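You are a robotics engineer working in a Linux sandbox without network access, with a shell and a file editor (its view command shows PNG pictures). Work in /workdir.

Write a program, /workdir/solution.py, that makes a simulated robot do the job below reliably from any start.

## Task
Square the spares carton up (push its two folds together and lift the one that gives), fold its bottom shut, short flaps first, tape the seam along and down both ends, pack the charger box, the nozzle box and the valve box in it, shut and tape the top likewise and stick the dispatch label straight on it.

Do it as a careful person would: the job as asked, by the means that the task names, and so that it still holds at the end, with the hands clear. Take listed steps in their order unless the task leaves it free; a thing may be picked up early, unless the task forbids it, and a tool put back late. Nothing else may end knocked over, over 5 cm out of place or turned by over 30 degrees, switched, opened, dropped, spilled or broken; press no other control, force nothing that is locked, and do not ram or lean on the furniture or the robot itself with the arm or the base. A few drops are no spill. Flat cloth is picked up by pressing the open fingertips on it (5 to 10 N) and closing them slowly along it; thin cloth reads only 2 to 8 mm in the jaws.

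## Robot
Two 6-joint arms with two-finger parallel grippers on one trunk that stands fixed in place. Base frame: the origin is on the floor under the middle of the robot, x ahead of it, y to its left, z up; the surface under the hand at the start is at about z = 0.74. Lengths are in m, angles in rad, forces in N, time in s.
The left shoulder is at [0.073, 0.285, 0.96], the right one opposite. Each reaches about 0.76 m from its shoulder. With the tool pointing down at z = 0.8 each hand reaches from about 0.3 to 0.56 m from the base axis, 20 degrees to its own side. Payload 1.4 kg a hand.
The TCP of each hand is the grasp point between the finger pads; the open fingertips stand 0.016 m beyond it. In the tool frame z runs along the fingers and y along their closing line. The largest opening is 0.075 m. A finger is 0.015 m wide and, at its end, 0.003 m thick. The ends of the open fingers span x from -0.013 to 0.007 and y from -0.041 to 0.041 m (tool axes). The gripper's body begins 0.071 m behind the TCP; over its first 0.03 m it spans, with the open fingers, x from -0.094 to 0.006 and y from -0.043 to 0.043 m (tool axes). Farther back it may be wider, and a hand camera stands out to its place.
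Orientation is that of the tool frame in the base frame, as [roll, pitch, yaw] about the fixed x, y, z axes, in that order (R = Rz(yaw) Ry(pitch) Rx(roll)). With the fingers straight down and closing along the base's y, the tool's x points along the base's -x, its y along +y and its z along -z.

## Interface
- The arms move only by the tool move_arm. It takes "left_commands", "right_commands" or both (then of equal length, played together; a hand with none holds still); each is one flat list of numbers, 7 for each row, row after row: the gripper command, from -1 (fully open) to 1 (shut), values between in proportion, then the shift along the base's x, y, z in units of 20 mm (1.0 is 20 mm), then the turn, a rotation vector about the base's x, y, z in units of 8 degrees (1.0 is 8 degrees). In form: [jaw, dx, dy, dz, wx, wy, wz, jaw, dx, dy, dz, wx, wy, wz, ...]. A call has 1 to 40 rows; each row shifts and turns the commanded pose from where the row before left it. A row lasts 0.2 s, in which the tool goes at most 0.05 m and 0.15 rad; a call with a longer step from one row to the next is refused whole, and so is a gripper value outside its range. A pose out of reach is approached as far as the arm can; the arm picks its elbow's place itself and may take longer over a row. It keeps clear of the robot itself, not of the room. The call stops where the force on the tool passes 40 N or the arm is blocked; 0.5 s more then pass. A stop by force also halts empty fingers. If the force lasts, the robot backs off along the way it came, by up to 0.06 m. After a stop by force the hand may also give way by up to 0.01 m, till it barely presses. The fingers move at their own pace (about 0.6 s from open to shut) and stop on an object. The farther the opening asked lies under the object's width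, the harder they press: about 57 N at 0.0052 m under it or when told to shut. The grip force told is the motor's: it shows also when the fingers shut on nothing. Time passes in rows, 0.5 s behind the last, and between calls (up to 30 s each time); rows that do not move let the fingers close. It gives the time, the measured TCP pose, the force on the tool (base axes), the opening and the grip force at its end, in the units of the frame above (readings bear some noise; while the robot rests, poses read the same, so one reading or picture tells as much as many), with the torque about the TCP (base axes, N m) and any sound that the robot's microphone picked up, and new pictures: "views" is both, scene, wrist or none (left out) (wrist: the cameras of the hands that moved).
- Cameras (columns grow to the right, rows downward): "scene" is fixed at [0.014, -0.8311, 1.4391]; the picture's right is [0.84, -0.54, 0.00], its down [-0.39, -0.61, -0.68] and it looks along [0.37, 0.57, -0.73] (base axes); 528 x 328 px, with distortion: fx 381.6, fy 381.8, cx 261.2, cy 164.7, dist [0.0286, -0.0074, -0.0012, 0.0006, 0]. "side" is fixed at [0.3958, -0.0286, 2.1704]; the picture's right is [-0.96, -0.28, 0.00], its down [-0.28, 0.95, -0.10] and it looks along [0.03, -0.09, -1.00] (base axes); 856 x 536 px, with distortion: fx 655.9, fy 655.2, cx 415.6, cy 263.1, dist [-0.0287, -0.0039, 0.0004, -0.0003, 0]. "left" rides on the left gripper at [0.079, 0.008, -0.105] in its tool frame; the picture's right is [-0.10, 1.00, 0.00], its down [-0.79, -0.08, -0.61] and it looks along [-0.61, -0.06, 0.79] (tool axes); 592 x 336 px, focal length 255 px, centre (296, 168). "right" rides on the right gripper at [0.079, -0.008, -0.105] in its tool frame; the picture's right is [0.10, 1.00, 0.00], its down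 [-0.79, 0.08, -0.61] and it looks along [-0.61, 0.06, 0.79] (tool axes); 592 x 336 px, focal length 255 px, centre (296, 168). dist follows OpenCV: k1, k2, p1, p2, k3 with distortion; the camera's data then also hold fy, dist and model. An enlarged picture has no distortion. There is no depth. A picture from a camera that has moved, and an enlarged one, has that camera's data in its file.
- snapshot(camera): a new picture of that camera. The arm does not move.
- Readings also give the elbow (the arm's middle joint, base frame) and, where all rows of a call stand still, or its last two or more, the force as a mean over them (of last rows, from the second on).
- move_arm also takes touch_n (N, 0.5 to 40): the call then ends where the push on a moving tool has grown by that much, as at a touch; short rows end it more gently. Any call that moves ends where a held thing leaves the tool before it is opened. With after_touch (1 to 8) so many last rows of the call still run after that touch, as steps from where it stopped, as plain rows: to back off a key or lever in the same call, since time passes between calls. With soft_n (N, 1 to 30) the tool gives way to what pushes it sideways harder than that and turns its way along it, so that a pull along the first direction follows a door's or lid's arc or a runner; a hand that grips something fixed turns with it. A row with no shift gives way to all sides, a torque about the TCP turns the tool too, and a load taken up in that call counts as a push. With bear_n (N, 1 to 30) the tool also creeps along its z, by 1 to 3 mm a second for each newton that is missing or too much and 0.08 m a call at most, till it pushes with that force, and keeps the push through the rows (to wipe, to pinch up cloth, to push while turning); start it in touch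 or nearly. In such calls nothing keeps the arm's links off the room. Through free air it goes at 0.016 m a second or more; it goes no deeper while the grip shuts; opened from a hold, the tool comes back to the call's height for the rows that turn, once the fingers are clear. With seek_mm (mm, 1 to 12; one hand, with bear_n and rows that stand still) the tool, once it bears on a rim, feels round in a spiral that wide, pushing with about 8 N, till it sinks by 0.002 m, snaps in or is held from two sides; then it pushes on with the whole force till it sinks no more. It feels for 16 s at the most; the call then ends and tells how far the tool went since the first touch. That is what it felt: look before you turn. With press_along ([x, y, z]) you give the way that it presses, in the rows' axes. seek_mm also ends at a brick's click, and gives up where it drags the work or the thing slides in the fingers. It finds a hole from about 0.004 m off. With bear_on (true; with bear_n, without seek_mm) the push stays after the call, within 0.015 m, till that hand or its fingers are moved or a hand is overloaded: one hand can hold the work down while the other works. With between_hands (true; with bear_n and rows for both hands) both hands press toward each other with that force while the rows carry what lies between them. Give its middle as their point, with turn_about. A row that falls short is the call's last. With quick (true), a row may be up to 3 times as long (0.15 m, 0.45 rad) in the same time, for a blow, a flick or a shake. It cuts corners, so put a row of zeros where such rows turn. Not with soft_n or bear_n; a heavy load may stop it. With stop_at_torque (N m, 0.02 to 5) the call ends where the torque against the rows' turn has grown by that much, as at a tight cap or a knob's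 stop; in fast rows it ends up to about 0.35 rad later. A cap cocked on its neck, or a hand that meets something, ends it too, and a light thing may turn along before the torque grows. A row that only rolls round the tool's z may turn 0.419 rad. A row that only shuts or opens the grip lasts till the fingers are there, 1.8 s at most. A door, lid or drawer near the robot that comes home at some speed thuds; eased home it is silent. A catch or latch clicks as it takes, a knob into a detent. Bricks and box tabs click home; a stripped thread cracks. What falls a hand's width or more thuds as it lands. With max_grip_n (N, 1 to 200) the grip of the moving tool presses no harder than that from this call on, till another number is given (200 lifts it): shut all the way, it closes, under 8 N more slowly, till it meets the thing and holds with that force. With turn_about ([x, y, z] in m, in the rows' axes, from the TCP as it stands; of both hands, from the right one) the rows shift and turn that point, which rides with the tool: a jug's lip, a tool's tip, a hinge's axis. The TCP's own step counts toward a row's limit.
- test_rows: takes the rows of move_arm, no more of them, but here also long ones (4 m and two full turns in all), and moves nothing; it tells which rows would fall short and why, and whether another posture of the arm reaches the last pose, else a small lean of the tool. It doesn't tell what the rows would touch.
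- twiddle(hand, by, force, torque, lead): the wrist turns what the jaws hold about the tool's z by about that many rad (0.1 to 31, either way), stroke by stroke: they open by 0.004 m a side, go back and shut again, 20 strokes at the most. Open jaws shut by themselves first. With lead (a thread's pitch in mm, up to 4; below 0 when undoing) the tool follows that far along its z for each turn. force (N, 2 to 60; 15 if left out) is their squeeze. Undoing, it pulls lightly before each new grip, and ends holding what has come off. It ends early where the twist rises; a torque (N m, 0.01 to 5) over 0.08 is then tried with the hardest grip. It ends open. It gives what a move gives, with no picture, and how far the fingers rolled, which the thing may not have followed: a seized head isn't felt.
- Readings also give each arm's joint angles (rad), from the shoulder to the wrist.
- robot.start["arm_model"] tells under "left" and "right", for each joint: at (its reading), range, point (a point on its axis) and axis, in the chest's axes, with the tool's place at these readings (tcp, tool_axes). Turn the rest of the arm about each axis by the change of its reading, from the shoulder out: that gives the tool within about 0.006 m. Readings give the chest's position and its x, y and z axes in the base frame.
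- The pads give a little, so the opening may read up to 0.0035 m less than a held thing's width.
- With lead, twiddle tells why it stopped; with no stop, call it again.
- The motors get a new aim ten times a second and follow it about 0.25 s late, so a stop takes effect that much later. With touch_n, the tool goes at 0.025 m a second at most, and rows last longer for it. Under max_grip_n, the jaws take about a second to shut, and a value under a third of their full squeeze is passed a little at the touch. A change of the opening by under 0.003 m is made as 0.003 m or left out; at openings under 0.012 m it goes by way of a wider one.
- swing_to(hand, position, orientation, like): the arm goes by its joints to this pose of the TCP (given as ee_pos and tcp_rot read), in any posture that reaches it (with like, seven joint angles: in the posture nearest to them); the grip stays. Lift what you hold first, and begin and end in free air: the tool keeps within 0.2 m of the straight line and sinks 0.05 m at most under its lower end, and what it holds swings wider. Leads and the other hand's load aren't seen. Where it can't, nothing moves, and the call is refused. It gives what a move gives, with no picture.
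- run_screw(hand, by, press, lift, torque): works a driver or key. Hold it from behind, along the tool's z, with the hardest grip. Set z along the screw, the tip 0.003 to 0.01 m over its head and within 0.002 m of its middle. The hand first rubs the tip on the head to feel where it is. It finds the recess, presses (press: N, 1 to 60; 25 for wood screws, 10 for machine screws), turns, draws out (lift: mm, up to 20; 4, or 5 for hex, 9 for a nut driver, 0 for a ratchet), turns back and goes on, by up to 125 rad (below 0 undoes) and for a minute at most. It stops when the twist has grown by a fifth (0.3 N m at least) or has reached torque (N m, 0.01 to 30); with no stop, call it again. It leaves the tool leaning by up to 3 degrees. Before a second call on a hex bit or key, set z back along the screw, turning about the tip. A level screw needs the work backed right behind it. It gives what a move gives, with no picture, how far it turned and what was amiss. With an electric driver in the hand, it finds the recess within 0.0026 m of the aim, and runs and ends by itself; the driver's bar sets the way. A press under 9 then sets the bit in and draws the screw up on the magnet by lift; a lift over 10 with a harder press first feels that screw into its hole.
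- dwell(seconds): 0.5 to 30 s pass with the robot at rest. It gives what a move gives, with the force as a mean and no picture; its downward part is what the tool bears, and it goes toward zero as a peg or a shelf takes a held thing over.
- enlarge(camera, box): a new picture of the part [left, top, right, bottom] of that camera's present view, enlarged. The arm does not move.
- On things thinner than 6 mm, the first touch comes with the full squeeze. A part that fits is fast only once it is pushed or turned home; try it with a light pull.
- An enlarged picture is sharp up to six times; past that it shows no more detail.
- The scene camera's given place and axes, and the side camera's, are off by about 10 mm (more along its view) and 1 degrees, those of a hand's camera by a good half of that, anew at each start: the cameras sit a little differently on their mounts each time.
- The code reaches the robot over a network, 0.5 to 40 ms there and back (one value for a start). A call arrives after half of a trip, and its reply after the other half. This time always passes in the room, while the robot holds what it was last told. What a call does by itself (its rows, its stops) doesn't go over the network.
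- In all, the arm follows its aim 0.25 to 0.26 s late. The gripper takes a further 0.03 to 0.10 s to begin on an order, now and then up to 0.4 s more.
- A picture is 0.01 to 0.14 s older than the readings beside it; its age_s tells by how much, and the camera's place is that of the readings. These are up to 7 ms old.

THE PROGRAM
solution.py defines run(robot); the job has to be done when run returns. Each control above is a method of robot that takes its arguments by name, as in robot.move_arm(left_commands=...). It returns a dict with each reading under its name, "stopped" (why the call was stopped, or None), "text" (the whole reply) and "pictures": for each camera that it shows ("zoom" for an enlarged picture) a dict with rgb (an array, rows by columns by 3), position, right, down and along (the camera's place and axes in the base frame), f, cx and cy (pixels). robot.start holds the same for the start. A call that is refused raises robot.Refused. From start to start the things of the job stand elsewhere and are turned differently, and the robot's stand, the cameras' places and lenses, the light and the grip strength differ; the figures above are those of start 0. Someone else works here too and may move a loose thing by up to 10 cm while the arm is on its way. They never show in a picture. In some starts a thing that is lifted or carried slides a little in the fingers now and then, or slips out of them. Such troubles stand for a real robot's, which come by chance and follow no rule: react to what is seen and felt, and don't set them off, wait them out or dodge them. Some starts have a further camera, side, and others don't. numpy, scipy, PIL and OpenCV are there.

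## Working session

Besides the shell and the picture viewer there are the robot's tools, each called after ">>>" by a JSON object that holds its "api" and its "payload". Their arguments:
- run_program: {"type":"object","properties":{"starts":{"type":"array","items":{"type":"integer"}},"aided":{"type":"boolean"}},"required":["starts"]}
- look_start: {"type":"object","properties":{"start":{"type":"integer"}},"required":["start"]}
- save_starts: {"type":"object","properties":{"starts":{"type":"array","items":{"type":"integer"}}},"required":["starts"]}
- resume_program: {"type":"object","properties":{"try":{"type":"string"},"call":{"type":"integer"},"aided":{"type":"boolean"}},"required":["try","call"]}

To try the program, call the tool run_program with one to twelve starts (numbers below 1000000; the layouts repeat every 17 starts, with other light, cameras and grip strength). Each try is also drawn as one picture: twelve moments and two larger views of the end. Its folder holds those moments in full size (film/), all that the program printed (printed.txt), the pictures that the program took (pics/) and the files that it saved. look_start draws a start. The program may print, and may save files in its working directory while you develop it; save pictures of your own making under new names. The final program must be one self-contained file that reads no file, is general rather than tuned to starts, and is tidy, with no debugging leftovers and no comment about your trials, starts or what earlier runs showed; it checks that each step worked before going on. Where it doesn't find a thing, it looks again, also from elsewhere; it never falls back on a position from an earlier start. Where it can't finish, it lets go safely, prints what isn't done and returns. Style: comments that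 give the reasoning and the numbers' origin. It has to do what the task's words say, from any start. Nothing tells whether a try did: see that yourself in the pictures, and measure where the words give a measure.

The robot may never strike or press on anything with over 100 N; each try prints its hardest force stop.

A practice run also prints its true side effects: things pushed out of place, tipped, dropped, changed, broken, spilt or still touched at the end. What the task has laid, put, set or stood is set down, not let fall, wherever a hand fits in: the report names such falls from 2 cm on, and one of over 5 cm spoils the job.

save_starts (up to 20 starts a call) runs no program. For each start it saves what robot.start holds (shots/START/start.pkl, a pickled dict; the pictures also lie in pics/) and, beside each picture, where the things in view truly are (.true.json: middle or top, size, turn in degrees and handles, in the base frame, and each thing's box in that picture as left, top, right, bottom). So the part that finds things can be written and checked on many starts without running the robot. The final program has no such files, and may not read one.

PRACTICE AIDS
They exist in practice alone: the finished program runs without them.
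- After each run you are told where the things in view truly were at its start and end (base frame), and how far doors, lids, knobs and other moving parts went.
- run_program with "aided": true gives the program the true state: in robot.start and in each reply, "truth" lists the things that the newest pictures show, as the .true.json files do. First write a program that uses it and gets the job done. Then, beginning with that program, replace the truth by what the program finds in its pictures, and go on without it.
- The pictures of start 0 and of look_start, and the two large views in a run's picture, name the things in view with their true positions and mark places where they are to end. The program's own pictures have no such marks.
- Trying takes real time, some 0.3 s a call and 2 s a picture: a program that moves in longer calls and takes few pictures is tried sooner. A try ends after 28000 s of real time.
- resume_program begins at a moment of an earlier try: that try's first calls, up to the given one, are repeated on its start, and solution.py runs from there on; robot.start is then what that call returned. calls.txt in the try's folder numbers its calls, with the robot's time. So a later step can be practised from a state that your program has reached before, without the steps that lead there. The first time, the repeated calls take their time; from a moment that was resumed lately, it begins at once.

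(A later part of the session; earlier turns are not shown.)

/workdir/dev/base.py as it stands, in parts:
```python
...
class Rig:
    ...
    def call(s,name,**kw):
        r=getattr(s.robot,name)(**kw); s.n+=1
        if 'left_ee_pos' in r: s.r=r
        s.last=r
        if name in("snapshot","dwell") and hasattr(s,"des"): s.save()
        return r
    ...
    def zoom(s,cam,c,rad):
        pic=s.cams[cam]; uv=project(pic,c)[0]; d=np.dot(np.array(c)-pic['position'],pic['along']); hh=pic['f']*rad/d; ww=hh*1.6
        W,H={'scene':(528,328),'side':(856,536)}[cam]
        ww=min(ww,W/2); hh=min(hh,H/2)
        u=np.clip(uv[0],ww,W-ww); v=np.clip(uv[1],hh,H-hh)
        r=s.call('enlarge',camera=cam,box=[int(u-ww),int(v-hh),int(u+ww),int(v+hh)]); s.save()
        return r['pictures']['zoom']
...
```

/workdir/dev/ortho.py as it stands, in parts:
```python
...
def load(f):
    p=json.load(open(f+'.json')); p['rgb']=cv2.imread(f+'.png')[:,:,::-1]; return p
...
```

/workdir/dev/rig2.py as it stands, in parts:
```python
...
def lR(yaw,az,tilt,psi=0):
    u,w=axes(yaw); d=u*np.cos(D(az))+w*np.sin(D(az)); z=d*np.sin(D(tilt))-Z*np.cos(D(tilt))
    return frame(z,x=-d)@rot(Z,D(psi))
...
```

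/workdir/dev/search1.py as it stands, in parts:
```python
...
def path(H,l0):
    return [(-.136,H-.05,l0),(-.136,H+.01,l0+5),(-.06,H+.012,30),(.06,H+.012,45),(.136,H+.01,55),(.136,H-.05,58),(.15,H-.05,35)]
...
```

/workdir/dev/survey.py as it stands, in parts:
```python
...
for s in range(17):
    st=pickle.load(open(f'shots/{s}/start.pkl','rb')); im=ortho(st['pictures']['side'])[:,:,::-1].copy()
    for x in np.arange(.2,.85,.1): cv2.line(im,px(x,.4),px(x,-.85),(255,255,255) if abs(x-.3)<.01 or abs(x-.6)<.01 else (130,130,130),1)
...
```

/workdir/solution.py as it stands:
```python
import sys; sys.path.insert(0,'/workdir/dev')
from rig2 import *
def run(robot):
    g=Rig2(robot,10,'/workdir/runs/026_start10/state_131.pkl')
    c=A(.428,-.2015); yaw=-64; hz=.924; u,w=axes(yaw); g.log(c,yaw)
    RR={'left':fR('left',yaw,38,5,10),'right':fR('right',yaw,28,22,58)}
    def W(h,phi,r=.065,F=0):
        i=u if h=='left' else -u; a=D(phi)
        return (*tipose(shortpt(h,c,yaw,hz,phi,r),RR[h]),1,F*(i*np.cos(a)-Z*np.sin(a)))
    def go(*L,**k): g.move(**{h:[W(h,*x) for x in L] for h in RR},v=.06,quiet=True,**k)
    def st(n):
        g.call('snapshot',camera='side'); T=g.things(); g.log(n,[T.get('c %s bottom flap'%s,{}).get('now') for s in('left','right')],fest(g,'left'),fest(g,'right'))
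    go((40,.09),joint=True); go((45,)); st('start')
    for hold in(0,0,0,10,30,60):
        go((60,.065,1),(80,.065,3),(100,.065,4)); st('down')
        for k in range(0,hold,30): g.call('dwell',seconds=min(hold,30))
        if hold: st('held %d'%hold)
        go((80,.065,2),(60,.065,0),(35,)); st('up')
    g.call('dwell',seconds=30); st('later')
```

```bash
cd /workdir
cat dev/camfit.py dev/calfit2.py; ls runs/007_start10 runs/007_start10/pics | head -30; cat runs/007_start10/solution.py; python3 -c "
import cv2; print(cv2.__version__, hasattr(cv2,'SIFT_create'), hasattr(cv2,'createLineSegmentDetector'))
import scipy; print(scipy.__version__)"
```

```text
import sys; sys.path.insert(0,'/workdir/dev')
from base import *
import kin
from scipy.optimize import least_squares
from scipy.ndimage import map_coordinates
def segs(G):
    lf,sf,g1,g2=G   # long flap edge, short flap edge, gaps
    # carton frame: u along the long side from the left fold, v across, z
    S=[]
    for s in(1,-1):
        S+=[((.01,s*lf,.7435),(.16,s*lf,.7435),(0,s)),((.25,s*lf,.7535),(.40,s*lf,.7535),(0,s)),
            ((g1,s*.055,.7435),(g1,s*.125,.7435),(-1,0)),((.41-g2,s*.055,.7515),(.41-g2,s*.125,.7515),(1,0))]
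    return S
def campose(pic,x):
    C=np.column_stack([pic['right'],pic['down'],pic['along']]); C=Rot.from_matrix(C).as_matrix()
    C=Rot.from_rotvec(x[3:6]).as_matrix()@C
    return dict(pic,position=np.array(pic['position'])+x[:3],right=C[:,0],down=C[:,1],along=C[:,2])
def measure(pic,pts,nrm,tan,rng):
    rgb=pic['rgb'].astype(np.float32); F=cv2.GaussianBlur(rgb,(0,0),0.6); 
    uv=project(pic,pts); t=project(pic,pts+tan*.002)-uv; n=np.c_[t[:,1],-t[:,0]]; n/=np.linalg.norm(n,axis=1)[:,None]
    n*=np.sign(((project(pic,pts+nrm*.002)-uv)*n).sum(1))[:,None]
    s=np.arange(-rng-3,rng+3.01,0.5); P=uv[:,None]+s[None,:,None]*n[:,None]
    c=np.stack([map_coordinates(F[...,k],[P[...,1],P[...,0]],order=1,cval=0) for k in range(3)],-1)
    f=(c[...,0]-c[...,1])/(c.sum(-1)+20)
    tanm=(f>0.03)&(c[...,0]>c[...,2]*1.2)&(c[...,0]>70); gr=(f<-0.04)&(c[...,1]>c[...,2])
    d=c[...,0]-c[...,1]; gd=d[:,4:-8]-d[:,8:-4]
    ok=tanm[:,:-12]&gr[:,12:]
    sc=np.where(ok,gd,0); i=sc.argmax(1); good=(sc.max(1)>10)&(i>0)&(i<sc.shape[1]-1); i=np.clip(i,1,sc.shape[1]-2); r=np.arange(len(i))
    a,b,cc=gd[r,i-1],gd[r,i],gd[r,i+1]; off=np.clip(0.5*(a-cc)/(a-2*b+cc-1e-9),-1,1)
    return uv+(s[i+6]+0.5*off)[:,None]*n,n,good
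def world(T,G):
    t=T['c left wall']; ax=-unit(t['axis']); ax[2]=0; u=np.cross(ax,Z); o=np.array(t['centre'])-u*0.085; o[2]=0
    P=[];N=[];Tn=[];I=[]
    for i,(a,b,n) in enumerate(segs(G)):
        for f in np.linspace(0,1,14):
            p=np.array(a)*(1-f)+np.array(b)*f; P.append(o+u*p[0]+ax*p[1]+Z*p[2]); N.append(u*n[0]+ax*n[1]); Tn.append(u*n[1]-ax*n[0]); I.append(i)
    return map(np.array,(P,N,Tn,I))
if __name__=='__main__':
  for run in sys.argv[1:]:
    T,P0,data=pickle.load(open(run+'/data.pkl','rb')); G=[.138,.134,.002,.002]
    P,N,Tn,I=world(T,G); out=[]
    for h,q,(p,R),pic,dq in data:
        x=np.zeros(6)
        for rng in(35,20,8,4,3):
            uv,n,good=measure(campose(pic,x),P,N,Tn,rng)
            f=lambda x:np.r_[((project(campose(pic,x),P)-uv)*n).sum(1)[good],x[:3]/0.05,x[3:]/.2]
            r=least_squares(f,x,loss='soft_l1',f_scale=0.5); x=r.x
        sd=np.sqrt(np.diag(np.linalg.inv(r.jac.T@r.jac)))*0.5
        c=campose(pic,x); dR=Rot.from_rotvec(x[3:]).as_matrix(); tcp=c['position']+dR@(p-pic['position'])
        out.append((h,q,dq,pic,uv[good],n[good],np.where(good)[0],x,sd))
        if run.endswith('10'): print(h[0],np.round(q,1),'n',good.sum(),'rms %.2f'%r.fun[:-6].std(),'tcp',np.round((tcp-p)*1e3),'rot tool',np.round(np.degrees(R.T@x[3:]),1),'sd %.0f'%(sd[:3].max()*1e3))
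    pickle.dump((T,out),open(run+'/meas.pkl','wb'))
import sys; sys.path.insert(0,'/workdir/dev')
from base import *
import kin
from camfit import world
from calfit import sets,gtorque
from scipy.optimize import least_squares
def fkx(h,q,dp,dr):
    """dp: (7,3) origin errors before each joint and at the tool; dr: (7,3) small turns there"""
    sg=1 if h=='right' else -1
    E=Rot.from_rotvec(dr).as_matrix()
    p=A(.06,-sg*.3,.96)+dp[0]; R=E[0]@kin.Rz(sg*q[0])
    p=p+R@(A(.02,0,0)+dp[1]); R=R@E[1]@kin.Ry(q[1])
    p=p+R@(A(0,0,.264)+dp[2]); R=R@E[2]@kin.Ry(q[2]-np.pi/2)
    p=p+R@(A(.245,0,.06)+dp[3]); R=R@E[3]@kin.Ry(q[3])
    p=p+R@(A(.074,0,0)+dp[4]); R=R@E[4]@kin.Rz(-sg*(q[4]-np.pi/2))
    p=p+R@dp[5]; R=R@E[5]@kin.Rx(sg*q[5])
    return p+R@A(.1663,0,-.044),R@kin.TOOL
NAMES=dict(off=(6,.04),cp=(3,.005),cr=(3,.01),flex=(6,.005),dir=(6,.005),lash=(6,.005),gain=(6,.02),dp=(18,.003),dr=(18,.01),f=(1,.01),sin=(6,.01),cos=(6,.01),k1=(1,.02))
def unpack(y,use):
    x={k:np.zeros(n) for k,(n,s) in NAMES.items()}; i=0
    for k in use: n,s=NAMES[k]; x[k]=y[i:i+n]*s; i+=n
    return x
def camof(h,q,pic,x,dq,tg,o,C):
    qq=q+x['off']+x['flex']*tg+x['dir']*np.sign(dq)+x['lash']*np.tanh(tg/.1)+x['gain']*(q-A(.3,.2,1.7,1,1.5,0))+x['sin']*np.sin(q)+x['cos']*np.cos(q)
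    p,R=fkx(h,qq,x['dp'].reshape(6,3),x['dr'].reshape(6,3)); C=R@Rot.from_rotvec(x['cr']).as_matrix()@C
    return dict(pic,position=p+R@(o+x['cp']),right=C[:,0],down=C[:,1],along=C[:,2],f=pic['f']*(1+x['f'][0]),dist=[x['k1'][0],0,0,0,0])
def fit(T,h,o,use):
    P=list(world(T,[.138,.134,.002,.002]))[0]; oc=[]
    for q,dq,pic,*_ in o:
        p,R=kin.fk(h,q); oc.append((R.T@(pic['position']-p),R.T@Rot.from_matrix(np.column_stack([pic['right'],pic['down'],pic['along']])).as_matrix()))
    def f(y):
        x=unpack(y,use)
        return np.r_[np.concatenate([((project(camof(h,q,pic,x,dq,tg,*c),P[idx])-uv)*n).sum(1) for (q,dq,pic,uv,n,idx,tg),c in zip(o,oc)]),y*0.7]
    r=least_squares(f,np.zeros(sum(NAMES[k][0] for k in use)),loss='soft_l1',f_scale=0.7,max_nfev=12)
    return unpack(r.x,use),np.median(np.abs(r.fun))*1.48
if __name__=='__main__':
  B=['off','cp','cr','dir']
  for run,h,T,o in sets[:4]:
    print(run,h,end=' ')
    for use in([],['flex'],['lash'],['gain'],['dp'],['dr'],['f','k1'],['sin','cos']):
        x,e=fit(T,h,o,B+use); print(use,'%.2f'%e,end=' ')
    x,e=fit(T,h,o,B+['flex','lash','dp','dr','f','k1']); print('all %.2f'%e)
    for k in B+['flex','lash','dp','dr','f','k1']: print('   ',k,np.round(x[k]*1e3).astype(int))
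runs/007_start10:
calls.txt
data.pkl
film
film.png
log.txt
meas.pkl
pics
printed.txt
solution.py
state_1.pkl
state_102.pkl
state_105.pkl
state_108.pkl
state_11.pkl
state_111.pkl
state_114.pkl
state_117.pkl
state_120.pkl
state_14.pkl
state_17.pkl
state_2.pkl
state_20.pkl
state_23.pkl
state_26.pkl
state_29.pkl
state_32.pkl
state_35.pkl
state_38.pkl
state_41.pkl
import sys; sys.path.insert(0,'/workdir/dev')
from base import *
import kin
def run(robot):
    g=Rig(robot); rng=np.random.default_rng(2); data=[]
    T=g.things(); c=np.array(T['c left wall']['centre']); c[1]-=0.08
    cam=A(0.079,0,-0.105); al=unit(A(-.61,0,.79))
    park={'left':A(-.7,-.3,2.0,1.2,1.57,0),'right':A(-.7,-.3,2.0,1.2,1.57,0)}
    def goq(h,qq,v=0.25):
        q0,_=kin.ik(h,*g.cmd[h])
        g.move(**{h:[kin.fk(h,q0+(qq-q0)*f) for f in np.linspace(0,1,7)[1:]]},v=v,w=0.75)
    def ok(h,qq):
        p,R,pts,_=kin.chain(h,qq); o=p+R@cam; d=R@al
        if d[2]>-0.45: return False
        hit=o+d*(0.74-o[2])/d[2]
        return kin.margin(qq).min()>0.1 and p[2]>0.92 and o[2]>0.97 and pts[4][2]>0.97 and 0.22<p[0]<0.52 and pts[3][0]>0.16 and o[0]>0.15 and np.linalg.norm(hit-c)<0.11 and R[2,2]<0.1
    for h,o in(('right','left'),('left','right')):
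        goq(o,park[o]); q=kin.ik(h,*g.cmd[h])[0]
        cand=[]
        while len(cand)<20:
            qq=rng.uniform([-.8,-.8,.5,-.8,.3,-2],[1.3,1.2,2.8,1.5,2.8,2])
            if ok(h,qq): cand.append(qq)
        while cand:
            i=np.argmin([np.abs(x-q).max() for x in cand]); q0=q; q=cand.pop(i)
            if min(kin.fk(h,q0+(q-q0)*f)[0][2] for f in np.linspace(0,1,9))<0.88: q=q0; continue
            goq(h,q); g.call('dwell',seconds=0.5)
            r=g.call('snapshot',camera=h)
            data.append((h,g.q(h),g.pose(h),r['pictures'][h],q-q0))
    pickle.dump((T,robot.start['pictures'],data),open('data.pkl','wb'))
4.12.0 True True
1.16.1
```

```bash
cd /workdir; time python3 dev/calfit2.py 2>&1 | tail -40
```

```text
    dir [-3 -1 -1 -1  0 -2]
    flex [ 0  0 -1  4  1  0]
    lash [ 0  0  0  1  3 -1]
    dp [ 9  0 -2 -2  0 -2  0  0  0  3  0  1 -1  0  1 -2  1  1]
    dr [ -7 -24   0   0   0   0   3   1  -2  -2   2  -2  -2   3   1  -1   2   1]
    f [8]
    k1 [6]
runs/007_start10 left [] 0.83 ['flex'] 0.82 ['lash'] 0.76 ['gain'] 0.74 ['dp'] 0.61 ['dr'] 0.55 ['f', 'k1'] 0.78 ['sin', 'cos'] 0.72 all 0.45
    off [-6  6  7 27 -2 42]
    cp [ 2 -4  2]
    cr [-1 -9  0]
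    dir [-3 -1  0  0 -1  0]
    flex [0 1 0 0 0 0]
    lash [ 0  0  0 -1  1 -1]
    dp [ 5  0  0  0  0  0  0  0  1  1  0  1  0  0 -1  1  0 -1]
    dr [ 12 -18   0  -1   0   0   2   0   0   0   2  -1  -1   1   0  -3   0   0]
    f [3]
    k1 [-4]
runs/007_start9 right [] 0.89 ['flex'] 0.81 ['lash'] 0.87 ['gain'] 0.75 ['dp'] 0.70 ['dr'] 0.75 ['f', 'k1'] 0.90 ['sin', 'cos'] 0.77 all 0.44
    off [ -1  23 -13 -40 -17  -1]
    cp [ 7 -1 -3]
    cr [-3 -4  0]
    dir [-3  0  0 -1 -1 -2]
    flex [0 0 1 1 2 0]
    lash [ 0  0  0  2  2 -1]
    dp [-9  1 -1 -3  0 -1  1  0 -3 -1  0 -1 -1  0  0 -1 -1  0]
    dr [ -9 -21   0   2   1   0  -3  -1  -3  -1  -2  -1   0  -2   1   0   1   1]
    f [6]
    k1 [2]
runs/007_start9 left [] 0.93 ['flex'] 0.88 ['lash'] 0.83 ['gain'] 0.85 ['dp'] 0.66 ['dr'] 0.60 ['f', 'k1'] 0.94 ['sin', 'cos'] 0.82 all 0.41
    off [-13  19  -8  34  -5 -39]
    cp [3 1 1]
    cr [ 4 16  1]
    dir [-3  0  0 -1 -1  0]
    flex [ 0  0 -1 -1 10  0]
    lash [  0   0   0   4   1 -10]
    dp [ 4  1  0 -1  0  0  1  0  3  0  0  1 -4  0 -2  1  1 -2]
    dr [ 24 -16   1  -3   1   1   3  -1  -7  -1   2  -7  -1   0   0   2  -5   0]
    f [11]
    k1 [-1]
real	0m26.922s
user	0m50.604s
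sys	0m0.196s
```

```bash
cd /workdir
ls shots/0 shots/0/pics | head -20; python3 - <<'E'
import sys; sys.path.insert(0,'/workdir/dev')
from base import *
import glob
st=pickle.load(open('shots/0/start.pkl','rb'))
print([k for k in st]); print({k:(v if k!='rgb' else v.shape) for k,v in st['pictures']['scene'].items()})
f=sorted(glob.glob('runs/036_start10/pics/*zoom.json'))[-2:]
for x in f: print(open(x).read()[:600].replace('\n',''), cv2.imread(x[:-4]+'png').shape)
for s in list(range(17)):
    st=pickle.load(open(f'shots/{s}/start.pkl','rb'))
    print(s,'scene',np.round(st['pictures']['scene']['position'],2),round(st['pictures']['scene']['f']),st['pictures']['scene']['rgb'].shape[:2],'L',np.round(st['left_ee_pos'],2),'R',np.round(st['right_ee_pos'],2),np.round(np.array(st['left_joint angles'])[J],1))
E
```

```text
shots/0:
pics
start.pkl

shots/0/pics:
000_left.json
000_left.png
000_left.true.json
000_right.json
000_right.png
000_right.true.json
000_scene.json
000_scene.png
000_scene.true.json
000_side.json
000_side.png
000_side.true.json
['stopped', 'text', 'time_s', 'left_ee_pos', 'left_tcp_rot', 'left_ft_force', 'left_wrist_torque', 'left_gripper_width', 'left_grip_force', 'left_joint angles', 'left_elbow', 'right_ee_pos', 'right_tcp_rot', 'right_ft_force', 'right_wrist_torque', 'right_gripper_width', 'right_grip_force', 'right_joint angles', 'right_elbow', 'chest position', 'chest axes', 'pictures', 'arm_model']
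{'position': array([ 0.014, -0.831,  1.439]), 'right': array([ 0.841, -0.541,  0.   ]), 'down': array([-0.395, -0.614, -0.684]), 'along': array([ 0.37 ,  0.575, -0.73 ]), 'f': 381.6, 'cx': 261.2, 'cy': 164.7, 'fy': 381.8, 'dist': array([ 0.029, -0.007, -0.001,  0.001,  0.   ]), 'model': 'radial', 'age_s': 0.036, 'rgb': (328, 528, 3)}
{"position": [0.1149, 0.4565, 1.7055], "right": [-0.8524, -0.523, 0.0], "down": [-0.4499, 0.7332, -0.5099], "along": [0.2667, -0.4346, -0.8602], "f": 1252.3, "cx": 185.0, "cy": 344.6, "age_s": 0.099} (328, 528, 3)
{"position": [0.7688, 0.0006, 1.8232], "right": [-0.043, 0.9991, 0.0], "down": [0.9368, 0.0403, -0.3475], "along": [-0.3471, -0.015, -0.9377], "f": 1993.1, "cx": 618.9, "cy": 379.0, "age_s": 0.103} (537, 856, 3)
0 scene [ 0.01 -0.83  1.44] 382 (328, 528) L [0.27 0.01 0.99] R [ 0.28 -0.28  1.  ] [0.8 0.4 1.2 1.4 1.6 0.8]
1 scene [0.3  0.63 1.59] 434 (328, 528) L [0.28 0.43 0.96] R [ 0.34 -0.21  0.99] [-0.5  0.1  1.8  1.2  1.6 -0.5]
2 scene [ 0.04 -0.76  1.44] 409 (328, 528) L [0.27 0.05 0.98] R [ 0.37 -0.24  0.96] [0.8 0.3 1.5 1.4 1.6 0.8]
3 scene [0.24 0.92 1.6 ] 434 (328, 528) L [0.3  0.14 0.96] R [ 0.35 -0.18  0.96] [0.5 0.2 1.7 1.2 1.6 0.5]
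4 scene [ 0.36 -0.63  1.58] 392 (328, 528) L [0.3  0.15 1.01] R [ 0.3  -0.14  0.96] [0.5 0.2 1.5 1.4 1.6 0.5]
5 scene [ 0.38 -0.74  1.55] 400 (328, 528) L [0.32 0.52 0.96] R [ 0.25 -0.1   1.02] [-0.6  0.4  1.4  1.3  1.6 -0.6]
6 scene [0.2  0.53 1.64] 289 (328, 528) L [0.29 0.41 0.96] R [ 0.3  -0.26  0.96] [-0.4  0.1  1.8  1.2  1.6 -0.4]
7 scene [-0.23 -1.18  1.95] 434 (328, 528) L [0.26 0.46 0.96] R [ 0.31 -0.13  0.96] [-0.6  0.1  1.8  1.2  1.6 -0.6]
8 scene [ 0.25 -0.75  1.57] 413 (328, 528) L [0.35 0.18 0.96] R [ 0.35 -0.18  0.96] [0.4 0.3 1.5 1.3 1.6 0.3]
9 scene [ 0.24 -0.87  1.42] 401 (328, 528) L [0.32 0.1  0.96] R [ 0.32 -0.22  1.  ] [0.6 0.4 1.5 1.3 1.6 0.6]
10 scene [0.11 0.46 1.71] 281 (328, 528) L [0.26 0.46 0.95] R [ 0.35 -0.19  0.96] [-0.6  0.1  1.8  1.2  1.6 -0.6]
11 scene [ 0.13 -0.68  1.48] 364 (328, 528) L [0.31 0.13 1.01] R [ 0.31 -0.13  1.  ] [0.5 0.2 1.4 1.5 1.6 0.5]
12 scene [ 0.39 -0.93  1.44] 434 (328, 528) L [0.3  0.4  0.96] R [ 0.32 -0.23  0.96] [-0.3  0.1  1.8  1.2  1.6 -0.3]
13 scene [ 0.16 -0.8   1.4 ] 378 (328, 528) L [0.27 0.45 1.  ] R [ 0.29 -0.16  0.98] [-0.5  0.1  1.7  1.4  1.6 -0.5]
14 scene [ 0.15 -0.74  1.47] 386 (328, 528) L [0.28 0.44 0.99] R [ 0.3  -0.14  0.96] [-0.5  0.1  1.7  1.4  1.6 -0.5]
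15 scene [ 0.48 -0.82  1.56] 434 (328, 528) L [0.28 0.44 0.96] R [ 0.25 -0.11  1.02] [-0.5  0.1  1.8  1.2  1.6 -0.5]
16 scene [-0.22 -1.3   1.76] 434 (328, 528) L [0.3  0.15 1.02] R [ 0.35 -0.17  0.96] [0.5 0.2 1.4 1.5 1.6 0.5]
```

```bash
cd /workdir; ls; ls dev; wc -l dev/*.py
```

```text
dev
pics
runs
shots
solution.py
start0
__pycache__
base.py
cal.pkl
calfit.py
calfit2.py
camfit.py
dry.py
fiterr.py
fitkin.py
geom.py
kin.py
l
layouts.py
ortho.py
rig2.py
search1.py
search2.py
search3.py
search4.py
search5.py
search6.py
search7.py
sheet.py
sph.py
survey.py
t1.py
  148 dev/base.py
   45 dev/calfit.py
   43 dev/calfit2.py
   52 dev/camfit.py
   17 dev/dry.py
   26 dev/fiterr.py
   33 dev/fitkin.py
   29 dev/geom.py
   38 dev/kin.py
   26 dev/layouts.py
   17 dev/ortho.py
  255 dev/rig2.py
   23 dev/search1.py
   24 dev/search2.py
   25 dev/search3.py
   23 dev/search4.py
   30 dev/search5.py
   23 dev/search6.py
   12 dev/search7.py
   14 dev/sheet.py
   27 dev/sph.py
   16 dev/survey.py
   14 dev/t1.py
  960 total
```

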